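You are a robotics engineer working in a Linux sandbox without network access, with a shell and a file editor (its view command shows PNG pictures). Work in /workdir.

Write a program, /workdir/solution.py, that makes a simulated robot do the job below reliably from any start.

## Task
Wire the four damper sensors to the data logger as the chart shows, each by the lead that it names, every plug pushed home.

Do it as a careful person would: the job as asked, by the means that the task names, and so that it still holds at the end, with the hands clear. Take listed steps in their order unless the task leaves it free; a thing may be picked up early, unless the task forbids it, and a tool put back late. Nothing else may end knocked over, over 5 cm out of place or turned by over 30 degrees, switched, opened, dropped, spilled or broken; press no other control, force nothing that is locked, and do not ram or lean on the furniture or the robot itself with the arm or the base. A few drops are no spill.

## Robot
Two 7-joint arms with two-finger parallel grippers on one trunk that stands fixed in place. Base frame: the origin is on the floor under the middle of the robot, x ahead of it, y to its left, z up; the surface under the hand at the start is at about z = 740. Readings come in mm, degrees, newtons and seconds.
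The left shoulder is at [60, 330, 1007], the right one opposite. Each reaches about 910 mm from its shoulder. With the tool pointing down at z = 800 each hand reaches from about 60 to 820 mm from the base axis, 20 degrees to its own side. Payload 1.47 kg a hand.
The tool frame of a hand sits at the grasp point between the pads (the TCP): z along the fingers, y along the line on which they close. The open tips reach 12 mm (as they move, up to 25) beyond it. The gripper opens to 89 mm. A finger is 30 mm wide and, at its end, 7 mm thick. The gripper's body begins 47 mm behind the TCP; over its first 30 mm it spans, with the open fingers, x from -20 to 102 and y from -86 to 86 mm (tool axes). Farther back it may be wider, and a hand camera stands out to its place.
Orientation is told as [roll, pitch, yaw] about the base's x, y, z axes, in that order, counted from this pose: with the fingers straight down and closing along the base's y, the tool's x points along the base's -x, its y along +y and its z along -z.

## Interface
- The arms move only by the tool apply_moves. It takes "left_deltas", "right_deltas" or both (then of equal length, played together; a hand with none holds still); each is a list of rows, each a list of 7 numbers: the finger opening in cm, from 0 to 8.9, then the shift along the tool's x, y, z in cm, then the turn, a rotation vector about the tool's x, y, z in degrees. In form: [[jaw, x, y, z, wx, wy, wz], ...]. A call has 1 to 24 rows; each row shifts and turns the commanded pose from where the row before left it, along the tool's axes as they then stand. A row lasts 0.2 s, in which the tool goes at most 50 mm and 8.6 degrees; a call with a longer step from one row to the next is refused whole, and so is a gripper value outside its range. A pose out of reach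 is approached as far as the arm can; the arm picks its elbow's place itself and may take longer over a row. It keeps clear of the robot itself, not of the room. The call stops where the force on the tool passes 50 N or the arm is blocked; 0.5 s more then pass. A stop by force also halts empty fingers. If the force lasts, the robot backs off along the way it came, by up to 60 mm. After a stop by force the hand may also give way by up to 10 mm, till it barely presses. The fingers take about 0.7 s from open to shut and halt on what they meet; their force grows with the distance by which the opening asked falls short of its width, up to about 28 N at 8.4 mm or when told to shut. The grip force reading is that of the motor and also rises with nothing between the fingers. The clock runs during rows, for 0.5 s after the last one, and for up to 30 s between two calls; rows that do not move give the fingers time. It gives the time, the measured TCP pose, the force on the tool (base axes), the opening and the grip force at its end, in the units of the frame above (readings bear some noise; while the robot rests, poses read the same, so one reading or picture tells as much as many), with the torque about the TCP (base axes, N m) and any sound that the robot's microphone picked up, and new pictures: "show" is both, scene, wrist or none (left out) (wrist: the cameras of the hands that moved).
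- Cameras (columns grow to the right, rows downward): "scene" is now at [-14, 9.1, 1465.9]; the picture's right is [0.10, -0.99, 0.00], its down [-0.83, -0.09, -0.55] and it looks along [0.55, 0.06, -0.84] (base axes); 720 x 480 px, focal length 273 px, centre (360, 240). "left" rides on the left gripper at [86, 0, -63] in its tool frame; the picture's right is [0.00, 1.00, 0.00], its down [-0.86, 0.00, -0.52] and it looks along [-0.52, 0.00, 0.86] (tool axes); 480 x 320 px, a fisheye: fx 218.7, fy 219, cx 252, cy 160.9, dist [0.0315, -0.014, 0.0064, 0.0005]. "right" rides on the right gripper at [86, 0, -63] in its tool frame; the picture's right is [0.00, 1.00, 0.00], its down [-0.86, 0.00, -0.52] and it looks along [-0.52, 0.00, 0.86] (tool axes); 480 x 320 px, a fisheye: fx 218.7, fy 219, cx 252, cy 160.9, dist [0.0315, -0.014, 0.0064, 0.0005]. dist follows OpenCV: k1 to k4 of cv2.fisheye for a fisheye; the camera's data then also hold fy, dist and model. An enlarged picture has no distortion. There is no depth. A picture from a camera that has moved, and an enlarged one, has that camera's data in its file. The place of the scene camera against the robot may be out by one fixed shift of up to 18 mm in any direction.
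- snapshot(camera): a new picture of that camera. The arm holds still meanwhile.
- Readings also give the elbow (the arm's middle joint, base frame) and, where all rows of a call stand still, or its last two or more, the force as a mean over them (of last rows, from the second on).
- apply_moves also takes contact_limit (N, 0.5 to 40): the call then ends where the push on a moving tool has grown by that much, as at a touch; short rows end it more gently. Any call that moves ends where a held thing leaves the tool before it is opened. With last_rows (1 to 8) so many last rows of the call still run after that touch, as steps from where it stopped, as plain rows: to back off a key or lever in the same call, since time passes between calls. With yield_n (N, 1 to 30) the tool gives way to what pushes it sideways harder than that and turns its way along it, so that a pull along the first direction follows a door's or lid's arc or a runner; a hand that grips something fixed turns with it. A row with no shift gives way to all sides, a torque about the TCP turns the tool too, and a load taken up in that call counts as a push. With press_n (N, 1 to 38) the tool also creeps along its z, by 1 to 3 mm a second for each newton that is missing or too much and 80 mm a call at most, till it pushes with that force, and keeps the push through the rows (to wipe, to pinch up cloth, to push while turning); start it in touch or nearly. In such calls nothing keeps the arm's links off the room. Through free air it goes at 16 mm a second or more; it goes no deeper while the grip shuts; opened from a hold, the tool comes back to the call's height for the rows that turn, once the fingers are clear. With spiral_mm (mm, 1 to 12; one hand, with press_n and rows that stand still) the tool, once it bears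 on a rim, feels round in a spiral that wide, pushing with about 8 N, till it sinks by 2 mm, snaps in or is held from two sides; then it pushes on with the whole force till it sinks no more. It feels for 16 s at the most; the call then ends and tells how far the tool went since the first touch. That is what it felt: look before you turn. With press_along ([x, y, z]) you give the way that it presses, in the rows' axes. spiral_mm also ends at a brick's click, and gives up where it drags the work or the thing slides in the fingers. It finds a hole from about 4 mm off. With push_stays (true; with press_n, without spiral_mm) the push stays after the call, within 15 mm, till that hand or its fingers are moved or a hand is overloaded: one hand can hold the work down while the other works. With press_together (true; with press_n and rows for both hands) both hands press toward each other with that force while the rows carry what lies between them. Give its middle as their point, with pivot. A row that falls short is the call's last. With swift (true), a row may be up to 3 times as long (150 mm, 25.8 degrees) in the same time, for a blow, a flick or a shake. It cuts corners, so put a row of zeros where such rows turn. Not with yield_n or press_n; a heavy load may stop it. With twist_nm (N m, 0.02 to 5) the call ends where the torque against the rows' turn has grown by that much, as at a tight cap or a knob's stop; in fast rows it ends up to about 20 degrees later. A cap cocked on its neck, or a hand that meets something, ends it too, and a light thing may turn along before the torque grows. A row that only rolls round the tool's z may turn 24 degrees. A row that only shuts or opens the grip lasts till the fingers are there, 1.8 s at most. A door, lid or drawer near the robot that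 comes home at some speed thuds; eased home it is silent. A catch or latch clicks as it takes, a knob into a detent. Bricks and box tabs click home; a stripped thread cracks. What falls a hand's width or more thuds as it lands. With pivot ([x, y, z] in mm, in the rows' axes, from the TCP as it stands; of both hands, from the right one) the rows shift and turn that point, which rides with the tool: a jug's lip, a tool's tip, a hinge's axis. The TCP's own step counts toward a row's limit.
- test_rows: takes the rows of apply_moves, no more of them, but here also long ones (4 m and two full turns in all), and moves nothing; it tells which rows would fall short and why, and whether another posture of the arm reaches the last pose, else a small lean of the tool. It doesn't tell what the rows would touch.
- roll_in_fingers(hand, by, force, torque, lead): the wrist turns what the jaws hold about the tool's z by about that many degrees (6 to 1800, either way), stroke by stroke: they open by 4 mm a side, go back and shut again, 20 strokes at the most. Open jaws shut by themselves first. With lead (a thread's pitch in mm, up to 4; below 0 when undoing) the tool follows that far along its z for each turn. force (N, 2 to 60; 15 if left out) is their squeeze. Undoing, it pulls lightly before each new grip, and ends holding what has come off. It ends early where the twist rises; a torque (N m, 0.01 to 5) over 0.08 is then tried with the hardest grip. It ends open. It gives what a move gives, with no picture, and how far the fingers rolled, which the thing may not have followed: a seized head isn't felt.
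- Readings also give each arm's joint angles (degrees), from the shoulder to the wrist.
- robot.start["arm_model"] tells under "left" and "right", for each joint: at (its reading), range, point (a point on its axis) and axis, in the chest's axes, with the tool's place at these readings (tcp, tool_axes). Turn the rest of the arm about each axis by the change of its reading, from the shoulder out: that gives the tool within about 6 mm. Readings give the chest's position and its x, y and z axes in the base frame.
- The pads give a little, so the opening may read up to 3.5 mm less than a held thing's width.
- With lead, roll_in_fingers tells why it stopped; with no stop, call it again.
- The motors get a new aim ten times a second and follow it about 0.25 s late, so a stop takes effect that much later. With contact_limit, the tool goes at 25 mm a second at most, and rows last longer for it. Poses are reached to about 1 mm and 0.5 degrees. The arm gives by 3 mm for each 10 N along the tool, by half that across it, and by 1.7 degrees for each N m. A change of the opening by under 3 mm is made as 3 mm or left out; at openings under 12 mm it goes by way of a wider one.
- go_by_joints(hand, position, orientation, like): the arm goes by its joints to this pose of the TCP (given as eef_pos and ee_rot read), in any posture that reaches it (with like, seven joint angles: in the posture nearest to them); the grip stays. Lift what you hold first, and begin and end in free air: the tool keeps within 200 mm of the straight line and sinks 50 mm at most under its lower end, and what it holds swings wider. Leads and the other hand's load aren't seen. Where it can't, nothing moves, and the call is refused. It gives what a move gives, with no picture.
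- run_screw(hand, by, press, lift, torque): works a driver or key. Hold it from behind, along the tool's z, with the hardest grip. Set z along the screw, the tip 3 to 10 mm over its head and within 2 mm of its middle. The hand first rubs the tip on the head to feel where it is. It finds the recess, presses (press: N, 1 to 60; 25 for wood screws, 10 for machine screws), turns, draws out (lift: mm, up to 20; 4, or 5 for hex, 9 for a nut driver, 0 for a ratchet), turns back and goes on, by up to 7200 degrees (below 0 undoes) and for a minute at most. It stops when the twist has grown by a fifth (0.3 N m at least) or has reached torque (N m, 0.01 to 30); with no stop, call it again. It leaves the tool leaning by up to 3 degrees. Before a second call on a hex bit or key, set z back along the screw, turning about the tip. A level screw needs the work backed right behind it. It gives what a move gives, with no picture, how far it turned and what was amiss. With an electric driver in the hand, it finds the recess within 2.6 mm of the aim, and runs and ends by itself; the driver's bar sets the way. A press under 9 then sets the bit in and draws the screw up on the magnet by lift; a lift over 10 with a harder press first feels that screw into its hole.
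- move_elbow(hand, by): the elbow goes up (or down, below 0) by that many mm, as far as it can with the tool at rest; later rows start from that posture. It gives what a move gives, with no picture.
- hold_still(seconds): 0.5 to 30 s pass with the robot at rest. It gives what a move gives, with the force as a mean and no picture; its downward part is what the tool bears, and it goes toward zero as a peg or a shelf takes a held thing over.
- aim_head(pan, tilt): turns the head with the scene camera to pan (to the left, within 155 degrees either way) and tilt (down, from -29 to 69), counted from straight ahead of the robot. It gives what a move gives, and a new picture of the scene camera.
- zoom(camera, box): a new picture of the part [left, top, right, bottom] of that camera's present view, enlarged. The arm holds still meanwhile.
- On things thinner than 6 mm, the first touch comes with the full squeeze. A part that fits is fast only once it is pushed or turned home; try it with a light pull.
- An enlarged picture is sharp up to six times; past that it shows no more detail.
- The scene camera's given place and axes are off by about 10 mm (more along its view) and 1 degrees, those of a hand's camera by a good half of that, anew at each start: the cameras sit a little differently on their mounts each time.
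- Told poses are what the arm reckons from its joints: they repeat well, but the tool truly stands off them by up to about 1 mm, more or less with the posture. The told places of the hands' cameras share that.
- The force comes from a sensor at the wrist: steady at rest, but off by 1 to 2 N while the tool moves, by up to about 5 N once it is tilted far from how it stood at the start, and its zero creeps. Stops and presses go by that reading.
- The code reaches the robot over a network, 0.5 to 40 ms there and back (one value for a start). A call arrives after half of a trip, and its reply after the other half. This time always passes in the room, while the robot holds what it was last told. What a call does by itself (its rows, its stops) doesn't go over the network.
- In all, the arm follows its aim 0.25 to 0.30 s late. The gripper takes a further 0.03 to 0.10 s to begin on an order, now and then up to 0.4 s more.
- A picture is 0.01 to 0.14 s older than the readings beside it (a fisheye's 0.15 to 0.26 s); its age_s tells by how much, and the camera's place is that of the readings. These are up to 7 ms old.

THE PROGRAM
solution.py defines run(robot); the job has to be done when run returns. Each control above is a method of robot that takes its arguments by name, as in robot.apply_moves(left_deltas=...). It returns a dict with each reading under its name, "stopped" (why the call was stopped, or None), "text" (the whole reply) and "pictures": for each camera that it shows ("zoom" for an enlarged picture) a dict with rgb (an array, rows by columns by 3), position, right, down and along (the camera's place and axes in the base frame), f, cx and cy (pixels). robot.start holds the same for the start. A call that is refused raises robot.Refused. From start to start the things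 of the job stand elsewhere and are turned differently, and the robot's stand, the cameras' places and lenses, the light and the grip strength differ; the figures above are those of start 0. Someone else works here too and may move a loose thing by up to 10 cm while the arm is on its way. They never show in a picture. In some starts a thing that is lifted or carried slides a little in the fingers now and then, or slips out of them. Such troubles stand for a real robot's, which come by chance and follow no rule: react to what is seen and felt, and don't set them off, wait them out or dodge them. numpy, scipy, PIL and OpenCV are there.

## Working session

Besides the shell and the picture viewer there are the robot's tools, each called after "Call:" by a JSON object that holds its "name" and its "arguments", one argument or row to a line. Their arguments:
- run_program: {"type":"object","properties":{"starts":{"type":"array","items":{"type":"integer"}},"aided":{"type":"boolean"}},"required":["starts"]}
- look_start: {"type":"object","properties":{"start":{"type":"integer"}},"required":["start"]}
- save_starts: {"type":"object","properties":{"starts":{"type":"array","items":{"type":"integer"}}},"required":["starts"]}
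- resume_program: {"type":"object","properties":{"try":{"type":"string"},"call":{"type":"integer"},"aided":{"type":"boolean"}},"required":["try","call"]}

Start 0 reads:
time_s: 0.0
left_eef_pos: [335.9, 200.8, 1115.7]
left_ee_rot: [0.1, 0.1, 0.1]
left_contact_force: [0.0, 0.0, 0.0]
left_ft_torque: [0.0, 0.0, 0.0]
left_gripper_width: 88.8
left_finger_force: 0.2
left_joint angles: [67.2, -38.3, -27.0, 121.2, -16.4, 93.9, -135.6]
left_elbow: [26.0, 473.0, 1266.1]
right_eef_pos: [455.0, -85.7, 1016.6]
right_ee_rot: [0.0, 0.0, 0.0]
right_contact_force: [0.0, 0.0, 0.0]
right_ft_torque: [0.0, 0.0, 0.0]
right_gripper_width: 88.8
right_finger_force: 0.1
right_joint angles: [27.5, -2.6, 4.1, 111.7, 0.2, 70.9, -148.5]
right_elbow: [93.1, -308.9, 1301.9]
chest position: [0.3, 0.0, 1007.0]
chest axes: [[1.0, 0.0004, 0.0], [-0.0004, 1.0, 0.0], [0.0, 0.0, 1.0]]
head pan, tilt: [5.9, 56.7]
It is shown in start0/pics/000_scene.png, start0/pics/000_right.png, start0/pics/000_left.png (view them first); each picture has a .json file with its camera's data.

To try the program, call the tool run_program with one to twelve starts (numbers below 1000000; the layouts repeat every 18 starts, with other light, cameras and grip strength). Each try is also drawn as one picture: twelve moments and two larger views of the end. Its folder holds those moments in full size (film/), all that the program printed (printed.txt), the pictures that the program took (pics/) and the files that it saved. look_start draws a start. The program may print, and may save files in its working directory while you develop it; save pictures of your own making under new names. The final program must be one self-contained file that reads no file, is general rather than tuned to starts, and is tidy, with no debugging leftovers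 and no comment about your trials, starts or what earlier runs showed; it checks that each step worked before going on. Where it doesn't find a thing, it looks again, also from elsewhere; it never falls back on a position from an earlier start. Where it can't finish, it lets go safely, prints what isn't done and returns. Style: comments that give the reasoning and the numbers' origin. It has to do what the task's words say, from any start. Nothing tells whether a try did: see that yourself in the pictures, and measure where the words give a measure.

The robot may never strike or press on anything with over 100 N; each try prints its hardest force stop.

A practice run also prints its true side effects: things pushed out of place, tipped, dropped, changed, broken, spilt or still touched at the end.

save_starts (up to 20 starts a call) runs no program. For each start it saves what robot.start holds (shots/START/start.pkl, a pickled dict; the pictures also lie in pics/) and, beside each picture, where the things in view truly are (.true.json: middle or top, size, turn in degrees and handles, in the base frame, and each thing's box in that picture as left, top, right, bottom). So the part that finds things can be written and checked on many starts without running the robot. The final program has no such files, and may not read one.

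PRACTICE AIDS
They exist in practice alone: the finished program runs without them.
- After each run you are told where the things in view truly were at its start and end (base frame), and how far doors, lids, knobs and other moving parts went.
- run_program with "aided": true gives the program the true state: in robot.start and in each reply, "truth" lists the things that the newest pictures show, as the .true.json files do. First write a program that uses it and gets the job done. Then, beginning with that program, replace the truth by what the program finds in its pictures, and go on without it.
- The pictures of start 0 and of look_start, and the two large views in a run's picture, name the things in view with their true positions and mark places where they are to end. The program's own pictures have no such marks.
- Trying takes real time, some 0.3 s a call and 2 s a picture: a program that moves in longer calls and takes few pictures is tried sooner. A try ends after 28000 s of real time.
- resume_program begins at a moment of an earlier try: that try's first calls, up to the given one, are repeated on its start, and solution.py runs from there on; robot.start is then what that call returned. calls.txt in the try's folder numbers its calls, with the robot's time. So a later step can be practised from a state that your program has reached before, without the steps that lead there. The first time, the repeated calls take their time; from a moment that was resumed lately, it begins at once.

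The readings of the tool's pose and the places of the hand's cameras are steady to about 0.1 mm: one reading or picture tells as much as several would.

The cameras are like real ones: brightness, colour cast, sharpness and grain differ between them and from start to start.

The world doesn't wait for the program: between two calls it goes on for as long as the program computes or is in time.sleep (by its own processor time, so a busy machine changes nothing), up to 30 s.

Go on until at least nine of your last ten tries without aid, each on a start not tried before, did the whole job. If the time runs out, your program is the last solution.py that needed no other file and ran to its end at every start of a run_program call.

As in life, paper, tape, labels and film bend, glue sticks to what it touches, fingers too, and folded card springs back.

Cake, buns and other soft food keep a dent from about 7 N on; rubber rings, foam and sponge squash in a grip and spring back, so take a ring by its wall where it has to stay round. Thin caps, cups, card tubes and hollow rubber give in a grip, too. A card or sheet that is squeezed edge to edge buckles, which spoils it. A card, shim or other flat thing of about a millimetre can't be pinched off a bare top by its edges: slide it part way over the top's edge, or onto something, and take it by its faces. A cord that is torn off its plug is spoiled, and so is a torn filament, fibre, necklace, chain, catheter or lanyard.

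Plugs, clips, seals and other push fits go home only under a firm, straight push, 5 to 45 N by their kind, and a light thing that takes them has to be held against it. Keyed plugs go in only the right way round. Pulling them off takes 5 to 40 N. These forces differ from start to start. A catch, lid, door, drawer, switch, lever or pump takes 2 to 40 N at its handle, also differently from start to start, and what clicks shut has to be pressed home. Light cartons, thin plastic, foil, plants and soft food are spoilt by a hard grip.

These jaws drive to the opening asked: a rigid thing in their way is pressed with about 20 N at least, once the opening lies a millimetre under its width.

```bash
cd /workdir; ls -laR . | head -50; for f in start0/pics/*.json; do echo $f; cat $f; echo; done; nproc; free -g; python3 -V; pip list 2>/dev/null
```

```text
.:
total 16
drwxr-xr-x  4 agent agent 4096 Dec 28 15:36 .
drwxr-xr-x 22 root  root  4096 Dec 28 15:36 ..
drwxr-xr-x  2 agent agent 4096 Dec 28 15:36 pics
drwxr-xr-x  3 agent agent 4096 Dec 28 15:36 start0

./pics:
total 8
drwxr-xr-x 2 agent agent 4096 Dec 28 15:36 .
drwxr-xr-x 4 agent agent 4096 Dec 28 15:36 ..

./start0:
total 12
drwxr-xr-x 3 agent agent 4096 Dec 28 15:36 .
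drwxr-xr-x 4 agent agent 4096 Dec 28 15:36 ..
drwxr-xr-x 2 agent agent 4096 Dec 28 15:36 pics

./start0/pics:
total 1056
drwxr-xr-x 2 agent agent   4096 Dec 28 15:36 .
drwxr-xr-x 3 agent agent   4096 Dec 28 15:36 ..
-rw-r--r-- 1 agent agent    268 Jan  1  1970 000_left.json
-rw-r--r-- 1 agent agent 257640 Jan  1  1970 000_left.png
-rw-r--r-- 1 agent agent    266 Jan  1  1970 000_right.json
-rw-r--r-- 1 agent agent 231377 Jan  1  1970 000_right.png
-rw-r--r-- 1 agent agent    193 Jan  1  1970 000_scene.json
-rw-r--r-- 1 agent agent 567452 Jan  1  1970 000_scene.png
start0/pics/000_left.json
{"position": [249.8, 199.7, 1177.8], "right": [-0.0013, 1.0, 0.0013], "down": [0.8567, 0.0004, 0.5159], "along": [0.5159, 0.0018, -0.8567], "f": 218.7, "cx": 252.0, "cy": 160.9, "fy": 219.0, "dist": [0.0315, -0.014, 0.0064, 0.0005], "model": "fisheye", "age_s": 0.165}
start0/pics/000_right.json
{"position": [369.2, -85.6, 1079.3], "right": [-0.0007, 1.0, -0.0], "down": [0.8559, 0.0006, 0.5172], "along": [0.5172, 0.0003, -0.8559], "f": 218.7, "cx": 252.0, "cy": 160.9, "fy": 219.0, "dist": [0.0315, -0.014, 0.0064, 0.0005], "model": "fisheye", "age_s": 0.258}
start0/pics/000_scene.json
{"position": [-14.0, 9.1, 1465.9], "right": [0.1036, -0.9946, 0.0], "down": [-0.8311, -0.0866, -0.5494], "along": [0.5464, 0.0569, -0.8356], "f": 272.9, "cx": 360.0, "cy": 240.0, "age_s": 0.04}
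2
               total        used        free      shared  buff/cache   available
Mem:               3           0           3           0           0           3
Swap:              0           0           0
Python 3.13.15
```

View /workdir/start0/pics/000_scene.png

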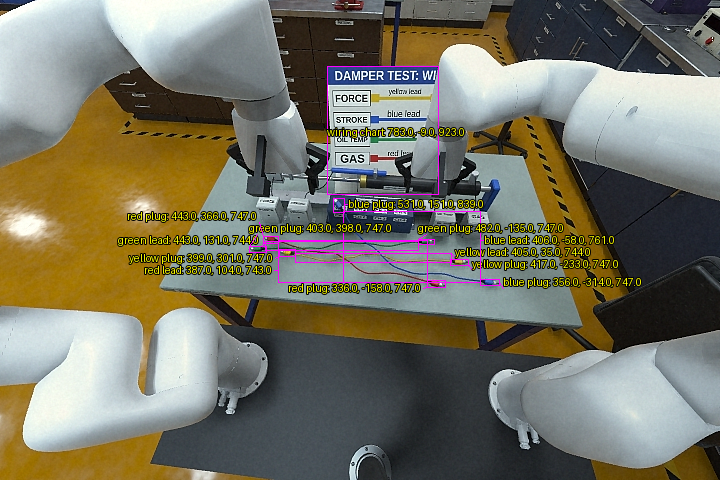

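View /workdir/start0/pics/000_right.png

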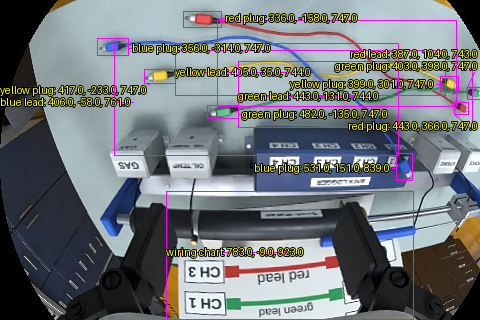

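View /workdir/start0/pics/000_left.png

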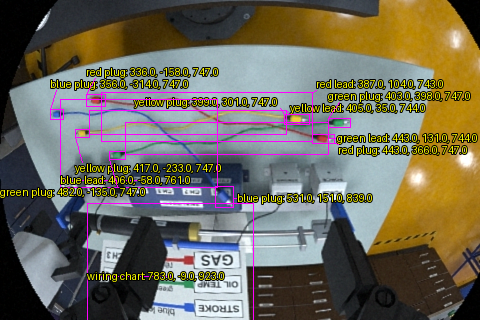

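Call:
{"name": "save_starts", "arguments": {
  "starts": [0,1,2,3,4,5,6,7,8,9,10,11,12,13,14,15,16,17]
}}

```text
shots/0: start.pkl, pics/000_scene.true.json, pics/000_right.true.json, pics/000_left.true.json
shots/1: start.pkl, pics/000_scene.true.json, pics/000_right.true.json, pics/000_left.true.json
shots/2: start.pkl, pics/000_scene.true.json, pics/000_right.true.json, pics/000_left.true.json
shots/3: start.pkl, pics/000_scene.true.json, pics/000_right.true.json, pics/000_left.true.json
shots/4: start.pkl, pics/000_scene.true.json, pics/000_right.true.json, pics/000_left.true.json
shots/5: start.pkl, pics/000_scene.true.json, pics/000_right.true.json, pics/000_left.true.json
shots/6: start.pkl, pics/000_scene.true.json, pics/000_right.true.json, pics/000_left.true.json
shots/7: start.pkl, pics/000_scene.true.json, pics/000_right.true.json, pics/000_left.true.json
shots/8: start.pkl, pics/000_scene.true.json, pics/000_right.true.json, pics/000_left.true.json
shots/9: start.pkl, pics/000_scene.true.json, pics/000_right.true.json, pics/000_left.true.json
shots/10: start.pkl, pics/000_scene.true.json, pics/000_right.true.json, pics/000_left.true.json
shots/11: start.pkl, pics/000_scene.true.json, pics/000_right.true.json, pics/000_left.true.json
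shots/12: start.pkl, pics/000_scene.true.json, pics/000_right.true.json, pics/000_left.true.json
shots/13: start.pkl, pics/000_scene.true.json, pics/000_right.true.json, pics/000_left.true.json
shots/14: start.pkl, pics/000_scene.true.json, pics/000_right.true.json, pics/000_left.true.json
shots/15: start.pkl, pics/000_scene.true.json, pics/000_right.true.json, pics/000_left.true.json
shots/16: start.pkl, pics/000_scene.true.json, pics/000_right.true.json, pics/000_left.true.json
shots/17: start.pkl, pics/000_scene.true.json, pics/000_right.true.json, pics/000_left.true.json
```

Call:
{"name": "look_start", "arguments": {
  "start": 1
}}

```text
time_s: 0.0
left_eef_pos: [378.4, 100.8, 1088.0]
left_ee_rot: [0.1, 0.0, -0.1]
left_contact_force: [0.0, 0.0, 0.0]
left_ft_torque: [0.0, 0.0, 0.0]
left_gripper_width: 88.8
left_finger_force: 0.0
left_joint angles: [50.7, -17.1, -12.5, 114.1, -3.8, 82.6, -140.8]
left_elbow: [45.0, 365.9, 1302.1]
right_eef_pos: [357.7, -159.5, 1102.9]
right_ee_rot: [0.1, 0.0, 0.0]
right_contact_force: [0.0, 0.0, 0.0]
right_ft_torque: [0.0, 0.0, 0.0]
right_gripper_width: 88.8
right_finger_force: 0.0
right_joint angles: [64.4, -29.4, -25.2, 119.0, -12.0, 87.9, -137.5]
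right_elbow: [35.9, -432.0, 1286.0]
chest position: [0.2, 0.0, 1007.1]
chest axes: [[1.0, 0.0, 0.0], [0.0, 1.0, 0.0], [0.0, 0.0, 1.0]]
head pan, tilt: [1.5, 54.5]
pictures: runs/002_start1/pics/000_scene.png, runs/002_start1/pics/000_right.png, runs/002_start1/pics/000_left.png
```

```bash
cd /workdir; ls . shots/0 shots/0/pics runs runs/*; cat shots/0/pics/000_scene.true.json; echo; python3 -c "
import pickle,pprint
d=pickle.load(open('shots/0/start.pkl','rb'))
for k,v in d.items():
    if k=='pictures':
        for c,p in v.items(): print(c,{a:(b.shape if a=='rgb' else b) for a,b in p.items()})
    else: print(k, v)
import cv2,scipy,numpy,PIL; print(cv2.__version__,scipy.__version__,numpy.__version__,PIL.__version__)
"
```

```text
.:
pics
runs
shots
start0

runs:
002_start1

runs/002_start1:
pics

shots/0:
pics
start.pkl

shots/0/pics:
000_left.json
000_left.png
000_left.true.json
000_right.json
000_right.png
000_right.true.json
000_scene.json
000_scene.png
000_scene.true.json
{"time_s": 0.0, "things": [{"name": "yellow lead", "centre": [405.0, 35.0, 744.0], "corners": [[395.0, 277.0, 747.0], [416.0, -208.0, 747.0], [416.0, -208.0, 747.0], [395.0, 277.0, 747.0]], "top_z": 747.0, "box": [295, 253, 451, 262]}, {"name": "yellow plug", "centre": [399.0, 301.0, 747.0], "size": [15.0, 15.0, 54.0], "yaw": -97.0, "tilt": 90, "foot_top_z": [740.0, 755.0], "box": [279, 249, 295, 256]}, {"name": "yellow plug", "centre": [417.0, -233.0, 747.0], "size": [15.0, 15.0, 54.0], "yaw": -73.0, "tilt": 90, "foot_top_z": [740.0, 755.0], "box": [450, 259, 468, 265]}, {"name": "blue lead", "centre": [406.0, -58.0, 761.0], "corners": [[358.0, -289.0, 747.0], [358.0, -289.0, 747.0], [513.0, 135.0, 832.0], [513.0, 135.0, 832.0]], "top_z": 832.0, "box": [343, 211, 480, 282]}, {"name": "blue plug",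 "centre": [531.0, 151.0, 839.0], "size": [15.0, 15.0, 54.0], "yaw": 43.0, "tilt": 107, "foot_top_z": [825.0, 854.0], "box": [333, 198, 344, 212]}, {"name": "blue plug", "centre": [356.0, -314.0, 747.0], "size": [15.0, 15.0, 54.0], "yaw": -118.0, "tilt": 90, "foot_top_z": [740.0, 755.0], "box": [480, 279, 499, 285]}, {"name": "green lead", "centre": [443.0, 131.0, 744.0], "corners": [[405.0, 373.0, 747.0], [478.0, -111.0, 747.0], [478.0, -111.0, 747.0], [405.0, 373.0, 747.0]], "top_z": 747.0, "box": [265, 241, 418, 250]}, {"name": "green plug", "centre": [403.0, 398.0, 747.0], "size": [15.0, 15.0, 54.0], "yaw": -95.0, "tilt": 90, "foot_top_z": [740.0, 755.0], "box": [249, 246, 266, 252]}, {"name": "green plug", "centre": [482.0, -135.0, 747.0], "size": [15.0, 15.0, 54.0], "yaw": -66.0, "tilt": 90, "foot_top_z": [740.0, 755.0], "box": [418, 239, 434, 244]}, {"name": "red lead", "centre": [387.0, 104.0, 743.0], "corners": [[341.0, -134.0, 747.0], [341.0, -134.0, 747.0], [439.0, 341.0, 747.0], [439.0, 341.0, 747.0]], "top_z": 747.0, "box": [278, 240, 427, 282]}, {"name": "red plug", "centre": [443.0, 366.0, 747.0], "size": [15.0, 15.0, 54.0], "yaw": -97.0, "tilt": 90, "foot_top_z": [740.0, 755.0], "box": [263, 236, 278, 243]}, {"name": "red plug", "centre": [336.0, -158.0, 747.0], "size": [15.0, 15.0, 54.0], "yaw": -100.0, "tilt": 90, "foot_top_z": [740.0, 755.0], "box": [427, 280, 445, 287]}, {"name": "wiring chart", "centre": [783.0, -9.0, 923.0], "size": [420.0, 193.0, 365.0], "yaw": -84.0, "tilt": 0, "foot_top_z": [740.0, 1105.0], "box": [327, 66, 438, 194]}]}
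stopped None
text time_s: 0.0
left_eef_pos: [335.9, 200.8, 1115.7]
left_ee_rot: [0.1, 0.1, 0.1]
left_contact_force: [0.0, 0.0, 0.0]
left_ft_torque: [0.0, 0.0, 0.0]
left_gripper_width: 88.8
left_finger_force: 0.2
left_joint angles: [67.2, -38.3, -27.0, 121.2, -16.4, 93.9, -135.6]
left_elbow: [26.0, 473.0, 1266.1]
right_eef_pos: [455.0, -85.7, 1016.6]
right_ee_rot: [0.0, 0.0, 0.0]
right_contact_force: [0.0, 0.0, 0.0]
right_ft_torque: [0.0, 0.0, 0.0]
right_gripper_width: 88.8
right_finger_force: 0.1
right_joint angles: [27.5, -2.6, 4.1, 111.7, 0.2, 70.9, -148.5]
right_elbow: [93.1, -308.9, 1301.9]
chest position: [0.3, 0.0, 1007.0]
chest axes: [[1.0, 0.0004, 0.0], [-0.0004, 1.0, 0.0], [0.0, 0.0, 1.0]]
head pan, tilt: [5.9, 56.7]
time_s 0.0
left_eef_pos [335.9, 200.8, 1115.7]
left_ee_rot [0.1, 0.1, 0.1]
left_contact_force [0.0, 0.0, 0.0]
left_ft_torque [0.0, 0.0, 0.0]
left_gripper_width 88.8
left_finger_force 0.2
left_joint angles [67.2, -38.3, -27.0, 121.2, -16.4, 93.9, -135.6]
left_elbow [26.0, 473.0, 1266.1]
right_eef_pos [455.0, -85.7, 1016.6]
right_ee_rot [0.0, 0.0, 0.0]
right_contact_force [0.0, 0.0, 0.0]
right_ft_torque [0.0, 0.0, 0.0]
right_gripper_width 88.8
right_finger_force 0.1
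right_joint angles [27.5, -2.6, 4.1, 111.7, 0.2, 70.9, -148.5]
right_elbow [93.1, -308.9, 1301.9]
chest position [0.3, 0.0, 1007.0]
chest axes [[1.0, 0.0004, 0.0], [-0.0004, 1.0, 0.0], [0.0, 0.0, 1.0]]
head pan, tilt [5.9, 56.7]
scene {'position': array([ -14. ,    9.1, 1465.9]), 'right': array([ 0.1036, -0.9946,  0.    ]), 'down': array([-0.8311, -0.0866, -0.5494]), 'along': array([ 0.5464,  0.0569, -0.8356]), 'f': 272.9, 'cx': 360.0, 'cy': 240.0, 'age_s': 0.04, 'rgb': (480, 720, 3)}
right {'position': array([ 369.2,  -85.6, 1079.3]), 'right': array([-7.e-04,  1.e+00, -0.e+00]), 'down': array([8.559e-01, 6.000e-04, 5.172e-01]), 'along': array([ 5.172e-01,  3.000e-04, -8.559e-01]), 'f': 218.7, 'cx': 252.0, 'cy': 160.9, 'fy': 219.0, 'dist': array([ 0.0315, -0.014 ,  0.0064,  0.0005]), 'model': 'fisheye', 'age_s': 0.258, 'rgb': (320, 480, 3)}
left {'position': array([ 249.8,  199.7, 1177.8]), 'right': array([-0.0013,  1.    ,  0.0013]), 'down': array([8.567e-01, 4.000e-04, 5.159e-01]), 'along': array([ 0.5159,  0.0018, -0.8567]), 'f': 218.7, 'cx': 252.0, 'cy': 160.9, 'fy': 219.0, 'dist': array([ 0.0315, -0.014 ,  0.0064,  0.0005]), 'model': 'fisheye', 'age_s': 0.165, 'rgb': (320, 480, 3)}
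arm_model {'left': {'at': [67.19, -38.31, -26.97, 121.16, -16.38, 93.95, -135.64], 'range': [[-175.0, 175.0], [-116.0, 118.0], [-175.0, 175.0], [-3.0, 181.0], [-175.0, 175.0], [-95.0, 178.0], [-175.0, 175.0]], 'point': [[60.0, 330.0, 0.0], [60.0, 330.0, 0.0], [-10.4, 497.4, 229.9], [25.8, 472.8, 258.9], [282.0, 253.2, 356.0], [282.0, 253.2, 356.0], [336.3, 200.3, 258.8]], 'axis': [[0.0, 0.0, -1.0], [0.9218, 0.3877, 0.0], [0.2403, -0.5714, -0.7847], [0.6836, 0.6735, -0.2811], [-0.7141, 0.6969, -0.0668], [0.6984, 0.7157, 0.0002], [0.0013, -0.0016, 1.0]], 'slides': [False, False, False, False, False, False, False], 'tcp': [336.1, 200.5, 109.0], 'tool_axes': [[-1.0, -0.001, 0.0013], [-0.001, 1.0, 0.0016], [-0.0013, 0.0016, -1.0]]}, 'right': {'at': [27.5, -2.62, 4.12, 111.68, 0.2, 70.92, -148.46], 'range': [[-175.0, 175.0], [-116.0, 118.0], [-175.0, 175.0], [-3.0, 181.0], [-175.0, 175.0], [-95.0, 178.0], [-175.0, 175.0]], 'point': [[60.0, -330.0, 0.0], [60.0, -330.0, 0.0], [48.1, -336.2, 292.7], [92.8, -308.7, 295.1], [390.1, -125.8, 256.5], [390.1, -125.8, 256.5], [454.9, -86.0, 159.5]], 'axis': [[0.0, 0.0, 1.0], [-0.4617, 0.887, 0.0], [-0.0405, -0.0211, 0.999], [-0.5242, 0.8516, -0.0033], [0.8055, 0.4945, -0.3266], [-0.5232, 0.8522, 0.0], [0.0003, 0.0002, -1.0]], 'slides': [False, False, False, False, False, False, False], 'tcp': [454.9, -86.0, 9.7], 'tool_axes': [[-1.0, -0.0002, -0.0003], [-0.0002, 1.0, 0.0002], [0.0003, 0.0002, -1.0]]}}
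4.12.0 1.16.1 2.3.5 12.3.0
```

View /workdir/runs/002_start1/pics/000_scene.png

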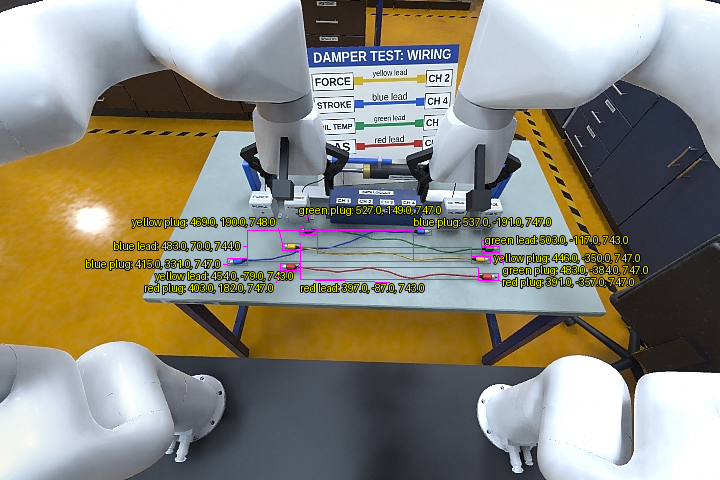

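```bash
cd /workdir; mkdir -p v; python3 -c "
import cv2,numpy as np,json
for g in range(3):
    ims=[]
    for s in range(g*6,g*6+6):
        im=cv2.imread(f'shots/{s}/pics/000_scene.png')[20:340,140:620]
        im=cv2.resize(im,None,fx=1.6,fy=1.6,interpolation=cv2.INTER_CUBIC)
        cv2.putText(im,str(s),(5,30),0,1,(0,0,255),2)
        ims.append(im)
    cv2.imwrite(f'v/sheet{g}.png',np.vstack([np.hstack(ims[i:i+2]) for i in (0,2,4)]))
for s in range(18):
    T={}
    for c in ('scene','left','right'):
        for t in json.load(open(f'shots/{s}/pics/000_{c}.true.json'))['things']:
            T[(t['name'],tuple(t['centre']))]=t
    print('---',s)
    for k in sorted(T):
        t=T[k]
        if 'lead' in t['name']: continue
        print(' ',t['name'],t['centre'],t.get('size'),t.get('yaw'),t.get('tilt'))
"
```

```text
--- 0
  blue plug [356.0, -314.0, 747.0] [15.0, 15.0, 54.0] -118.0 90
  blue plug [531.0, 151.0, 839.0] [15.0, 15.0, 54.0] 43.0 107
  green plug [403.0, 398.0, 747.0] [15.0, 15.0, 54.0] -95.0 90
  green plug [482.0, -135.0, 747.0] [15.0, 15.0, 54.0] -66.0 90
  red plug [336.0, -158.0, 747.0] [15.0, 15.0, 54.0] -100.0 90
  red plug [443.0, 366.0, 747.0] [15.0, 15.0, 54.0] -97.0 90
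  wiring chart [783.0, -9.0, 923.0] [420.0, 193.0, 365.0] -84.0 0
  yellow plug [399.0, 301.0, 747.0] [15.0, 15.0, 54.0] -97.0 90
  yellow plug [417.0, -233.0, 747.0] [15.0, 15.0, 54.0] -73.0 90
--- 1
  blue plug [415.0, 331.0, 747.0] [15.0, 15.0, 54.0] -50.0 90
  blue plug [537.0, -191.0, 747.0] [15.0, 15.0, 54.0] -98.0 90
  green plug [483.0, -384.0, 747.0] [15.0, 15.0, 54.0] -87.0 90
  green plug [527.0, 149.0, 747.0] [15.0, 15.0, 54.0] -97.0 90
  red plug [391.0, -357.0, 747.0] [15.0, 15.0, 54.0] -92.0 90
  red plug [403.0, 182.0, 747.0] [15.0, 15.0, 54.0] -87.0 90
  yellow plug [446.0, -350.0, 747.0] [15.0, 15.0, 54.0] -21.0 90
  yellow plug [469.0, 190.0, 748.0] [15.0, 15.0, 54.0] -96.0 89
--- 2
  blue plug [341.0, 363.0, 747.0] [15.0, 15.0, 54.0] -81.0 90
  blue plug [378.0, -175.0, 747.0] [15.0, 15.0, 54.0] -94.0 90
  green plug [396.0, -314.0, 747.0] [15.0, 15.0, 54.0] -73.0 90
  green plug [458.0, 217.0, 747.0] [15.0, 15.0, 54.0] 119.0 90
  red plug [399.0, 373.0, 747.0] [15.0, 15.0, 54.0] -56.0 90
  red plug [427.0, -159.0, 750.0] [15.0, 15.0, 54.0] -21.0 87
  yellow plug [397.0, 272.0, 747.0] [15.0, 15.0, 54.0] -55.0 90
  yellow plug [491.0, -250.0, 747.0] [15.0, 15.0, 54.0] -132.0 90
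--- 3
  blue plug [286.0, 174.0, 747.0] [15.0, 15.0, 54.0] -85.0 90
  blue plug [298.0, -365.0, 747.0] [15.0, 15.0, 54.0] -95.0 90
  green plug [465.0, -204.0, 747.0] [15.0, 15.0, 54.0] -80.0 90
  green plug [479.0, 336.0, 747.0] [15.0, 15.0, 54.0] -101.0 90
  red plug [356.0, -213.0, 747.0] [15.0, 15.0, 54.0] -93.0 90
  red plug [375.0, 326.0, 747.0] [15.0, 15.0, 54.0] -88.0 90
  wiring chart [770.0, 36.0, 923.0] [420.0, 193.0, 365.0] -84.0 0
  yellow plug [390.0, -415.0, 747.0] [15.0, 15.0, 54.0] -84.0 90
  yellow plug [398.0, 125.0, 747.0] [15.0, 15.0, 54.0] -100.0 90
--- 4
  blue plug [527.0, -350.0, 747.0] [15.0, 15.0, 54.0] -93.0 90
  blue plug [582.0, 182.0, 748.0] [15.0, 15.0, 54.0] -98.0 89
  green plug [560.0, -174.0, 747.0] [15.0, 15.0, 54.0] -103.0 90
  green plug [583.0, 362.0, 747.0] [15.0, 15.0, 54.0] -100.0 90
  red plug [511.0, -252.0, 747.0] [15.0, 15.0, 54.0] -96.0 90
  red plug [520.0, 277.0, 747.0] [15.0, 15.0, 54.0] -80.0 90
  yellow plug [488.0, 186.0, 747.0] [15.0, 15.0, 54.0] -54.0 90
  yellow plug [583.0, -341.0, 747.0] [15.0, 15.0, 54.0] -81.0 90
--- 5
  blue plug [329.0, 245.0, 747.0] [15.0, 15.0, 54.0] -86.0 90
  blue plug [336.0, -295.0, 747.0] [15.0, 15.0, 54.0] -96.0 90
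  green plug [476.0, 206.0, 747.0] [15.0, 15.0, 54.0] -99.0 90
  green plug [497.0, -332.0, 747.0] [15.0, 15.0, 54.0] -145.0 90
  red plug [442.0, -379.0, 747.0] [15.0, 15.0, 54.0] -95.0 90
  red plug [533.0, 133.0, 747.0] [15.0, 15.0, 54.0] -88.0 90
  yellow plug [400.0, -239.0, 747.0] [15.0, 15.0, 54.0] -97.0 90
  yellow plug [460.0, 294.0, 747.0] [15.0, 15.0, 54.0] -99.0 90
--- 6
  blue plug [307.0, -325.0, 747.0] [15.0, 15.0, 54.0] -104.0 90
  blue plug [369.0, 211.0, 747.0] [15.0, 15.0, 54.0] -93.0 90
  green plug [470.0, -262.0, 747.0] [15.0, 15.0, 54.0] -79.0 90
  green plug [485.0, 273.0, 747.0] [15.0, 15.0, 54.0] -98.0 90
  red plug [382.0, -210.0, 747.0] [15.0, 15.0, 54.0] -90.0 90
  red plug [383.0, 330.0, 747.0] [15.0, 15.0, 54.0] -89.0 90
  wiring chart [799.0, 59.0, 923.0] [420.0, 193.0, 365.0] -83.0 0
  yellow plug [498.0, 346.0, 747.0] [15.0, 15.0, 54.0] -119.0 90
  yellow plug [500.0, -190.0, 747.0] [15.0, 15.0, 54.0] -32.0 90
--- 7
  blue plug [286.0, 211.0, 747.0] [15.0, 15.0, 54.0] -85.0 90
  blue plug [298.0, -328.0, 747.0] [15.0, 15.0, 54.0] -95.0 90
  green plug [399.0, -314.0, 747.0] [15.0, 15.0, 54.0] -81.0 90
  green plug [415.0, 225.0, 747.0] [15.0, 15.0, 54.0] -102.0 90
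  red plug [315.0, 332.0, 747.0] [15.0, 15.0, 54.0] -79.0 90
  red plug [373.0, -205.0, 747.0] [15.0, 15.0, 54.0] -85.0 90
  yellow plug [430.0, 389.0, 747.0] [15.0, 15.0, 54.0] -112.0 90
  yellow plug [478.0, -148.0, 747.0] [15.0, 15.0, 54.0] -81.0 90
--- 8
  blue plug [286.0, 364.0, 747.0] [15.0, 15.0, 54.0] -81.0 90
  blue plug [338.0, -173.0, 747.0] [15.0, 15.0, 54.0] -91.0 90
  green plug [474.0, 167.0, 747.0] [15.0, 15.0, 54.0] -99.0 90
  green plug [479.0, -372.0, 747.0] [15.0, 15.0, 54.0] -78.0 90
  red plug [364.0, 184.0, 747.0] [15.0, 15.0, 54.0] -84.0 90
  red plug [434.0, -344.0, 747.0] [15.0, 15.0, 54.0] -81.0 90
  wiring chart [764.0, -36.0, 923.0] [420.0, 193.0, 365.0] -93.0 0
  yellow plug [393.0, -175.0, 747.0] [15.0, 15.0, 54.0] -91.0 90
  yellow plug [426.0, 358.0, 747.0] [15.0, 15.0, 54.0] -99.0 90
--- 9
  blue plug [325.0, 151.0, 747.0] [15.0, 15.0, 54.0] -86.0 90
  blue plug [329.0, -388.0, 747.0] [15.0, 15.0, 54.0] -96.0 90
  green plug [483.0, 153.0, 747.0] [15.0, 15.0, 54.0] -94.0 90
  green plug [545.0, -375.0, 747.0] [15.0, 15.0, 54.0] -76.0 90
  red plug [417.0, 67.0, 747.0] [15.0, 15.0, 54.0] -75.0 90
  red plug [521.0, -462.0, 747.0] [15.0, 15.0, 54.0] -80.0 90
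  yellow plug [511.0, 273.0, 747.0] [15.0, 15.0, 54.0] -116.0 90
  yellow plug [541.0, -259.0, 748.0] [15.0, 15.0, 54.0] -79.0 89
--- 10
  blue plug [317.0, -250.0, 747.0] [15.0, 15.0, 54.0] -91.0 90
  blue plug [422.0, 278.0, 747.0] [15.0, 15.0, 54.0] -90.0 90
  green plug [402.0, 475.0, 747.0] [15.0, 15.0, 54.0] -97.0 90
  green plug [433.0, -64.0, 747.0] [15.0, 15.0, 54.0] -75.0 90
  red plug [260.0, -230.0, 747.0] [15.0, 15.0, 54.0] -93.0 90
  red plug [283.0, 309.0, 747.0] [15.0, 15.0, 54.0] -88.0 90
  wiring chart [701.0, -20.0, 923.0] [420.0, 193.0, 365.0] -91.0 0
  yellow plug [347.0, -172.0, 748.0] [15.0, 15.0, 54.0] -85.0 90
  yellow plug [360.0, 368.0, 747.0] [15.0, 15.0, 54.0] -135.0 90
--- 11
  blue plug [230.0, 339.0, 747.0] [15.0, 15.0, 54.0] -82.0 90
  blue plug [273.0, -199.0, 747.0] [15.0, 15.0, 54.0] -92.0 90
  green plug [386.0, -257.0, 747.0] [15.0, 15.0, 54.0] -90.0 90
  green plug [423.0, 266.0, 747.0] [15.0, 15.0, 54.0] -89.0 90
  red plug [325.0, 376.0, 747.0] [15.0, 15.0, 54.0] -71.0 90
  red plug [436.0, -147.0, 748.0] [15.0, 15.0, 54.0] -85.0 89
  wiring chart [734.0, 1.0, 923.0] [420.0, 193.0, 365.0] -82.0 0
  yellow plug [326.0, 231.0, 747.0] [15.0, 15.0, 54.0] -100.0 90
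  yellow plug [345.0, -308.0, 747.0] [15.0, 15.0, 54.0] -77.0 90
--- 12
  blue plug [362.0, -140.0, 747.0] [15.0, 15.0, 54.0] -108.0 90
  blue plug [394.0, 382.0, 747.0] [15.0, 15.0, 54.0] -96.0 90
  green plug [465.0, 246.0, 747.0] [15.0, 15.0, 54.0] -86.0 90
  green plug [531.0, -287.0, 747.0] [15.0, 15.0, 54.0] -75.0 90
  red plug [348.0, 345.0, 747.0] [15.0, 15.0, 54.0] -77.0 90
  red plug [429.0, -184.0, 747.0] [15.0, 15.0, 54.0] -87.0 90
  wiring chart [811.0, 83.0, 923.0] [420.0, 193.0, 365.0] -95.0 0
  yellow plug [531.0, 360.0, 747.0] [15.0, 15.0, 54.0] -118.0 90
  yellow plug [546.0, -178.0, 747.0] [15.0, 15.0, 54.0] -63.0 90
--- 13
  blue plug [245.0, -218.0, 747.0] [15.0, 15.0, 54.0] -107.0 90
  blue plug [347.0, 312.0, 747.0] [15.0, 15.0, 54.0] -97.0 90
  green plug [393.0, -323.0, 747.0] [15.0, 15.0, 54.0] -84.0 90
  green plug [418.0, 213.0, 748.0] [15.0, 15.0, 54.0] -102.0 88
  red plug [380.0, 392.0, 747.0] [15.0, 15.0, 54.0] -69.0 90
  red plug [422.0, -146.0, 747.0] [15.0, 15.0, 54.0] -84.0 90
  wiring chart [730.0, -88.0, 923.0] [420.0, 193.0, 365.0] -81.0 0
  yellow plug [371.0, 135.0, 747.0] [15.0, 15.0, 54.0] -99.0 90
  yellow plug [378.0, -404.0, 747.0] [15.0, 15.0, 54.0] -82.0 90
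--- 14
  blue plug [380.0, -177.0, 747.0] [15.0, 15.0, 54.0] -107.0 90
  blue plug [465.0, 356.0, 747.0] [15.0, 15.0, 54.0] -94.0 90
  green plug [496.0, -343.0, 747.0] [15.0, 15.0, 54.0] -45.0 90
  green plug [545.0, 193.0, 748.0] [15.0, 15.0, 54.0] -95.0 87
  red plug [418.0, 146.0, 748.0] [15.0, 15.0, 54.0] -87.0 90
  red plug [420.0, -394.0, 747.0] [15.0, 15.0, 54.0] -89.0 90
  yellow plug [523.0, 357.0, 747.0] [15.0, 15.0, 54.0] -115.0 90
  yellow plug [532.0, -177.0, 747.0] [15.0, 15.0, 54.0] -148.0 90
--- 15
  blue plug [329.0, -417.0, 747.0] [15.0, 15.0, 54.0] -91.0 90
  blue plug [369.0, 121.0, 747.0] [15.0, 15.0, 54.0] 86.0 90
  green plug [407.0, 145.0, 748.0] [15.0, 15.0, 54.0] -119.0 87
  green plug [438.0, -369.0, 747.0] [15.0, 15.0, 54.0] -26.0 90
  red plug [299.0, -329.0, 747.0] [15.0, 15.0, 54.0] -94.0 90
  red plug [331.0, 209.0, 747.0] [15.0, 15.0, 54.0] -89.0 90
  wiring chart [761.0, 28.0, 923.0] [420.0, 193.0, 365.0] -89.0 0
  yellow plug [396.0, 325.0, 747.0] [15.0, 15.0, 54.0] -102.0 90
  yellow plug [432.0, -178.0, 748.0] [15.0, 15.0, 54.0] -48.0 88
--- 16
  blue plug [358.0, 178.0, 747.0] [15.0, 15.0, 54.0] -39.0 90
  blue plug [367.0, -362.0, 747.0] [15.0, 15.0, 54.0] -120.0 90
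  green plug [359.0, 267.0, 747.0] [15.0, 15.0, 54.0] -89.0 90
  green plug [428.0, -267.0, 747.0] [15.0, 15.0, 54.0] -72.0 90
  red plug [269.0, -428.0, 747.0] [15.0, 15.0, 54.0] -93.0 90
  red plug [293.0, 111.0, 747.0] [15.0, 15.0, 54.0] -89.0 90
  wiring chart [750.0, -112.0, 923.0] [420.0, 193.0, 365.0] -91.0 0
  yellow plug [334.0, 40.0, 748.0] [15.0, 15.0, 54.0] -74.0 90
  yellow plug [435.0, -489.0, 747.0] [15.0, 15.0, 54.0] -18.0 90
--- 17
  blue plug [389.0, 234.0, 747.0] [15.0, 15.0, 54.0] -84.0 90
  blue plug [412.0, -305.0, 747.0] [15.0, 15.0, 54.0] -94.0 90
  green plug [537.0, -310.0, 747.0] [15.0, 15.0, 54.0] -84.0 90
  green plug [585.0, 228.0, 747.0] [15.0, 15.0, 54.0] -105.0 90
  red plug [459.0, 295.0, 747.0] [15.0, 15.0, 54.0] -86.0 90
  red plug [464.0, -244.0, 747.0] [15.0, 15.0, 54.0] -90.0 90
  yellow plug [498.0, -362.0, 747.0] [15.0, 15.0, 54.0] -85.0 90
  yellow plug [511.0, 177.0, 747.0] [15.0, 15.0, 54.0] -101.0 90
```

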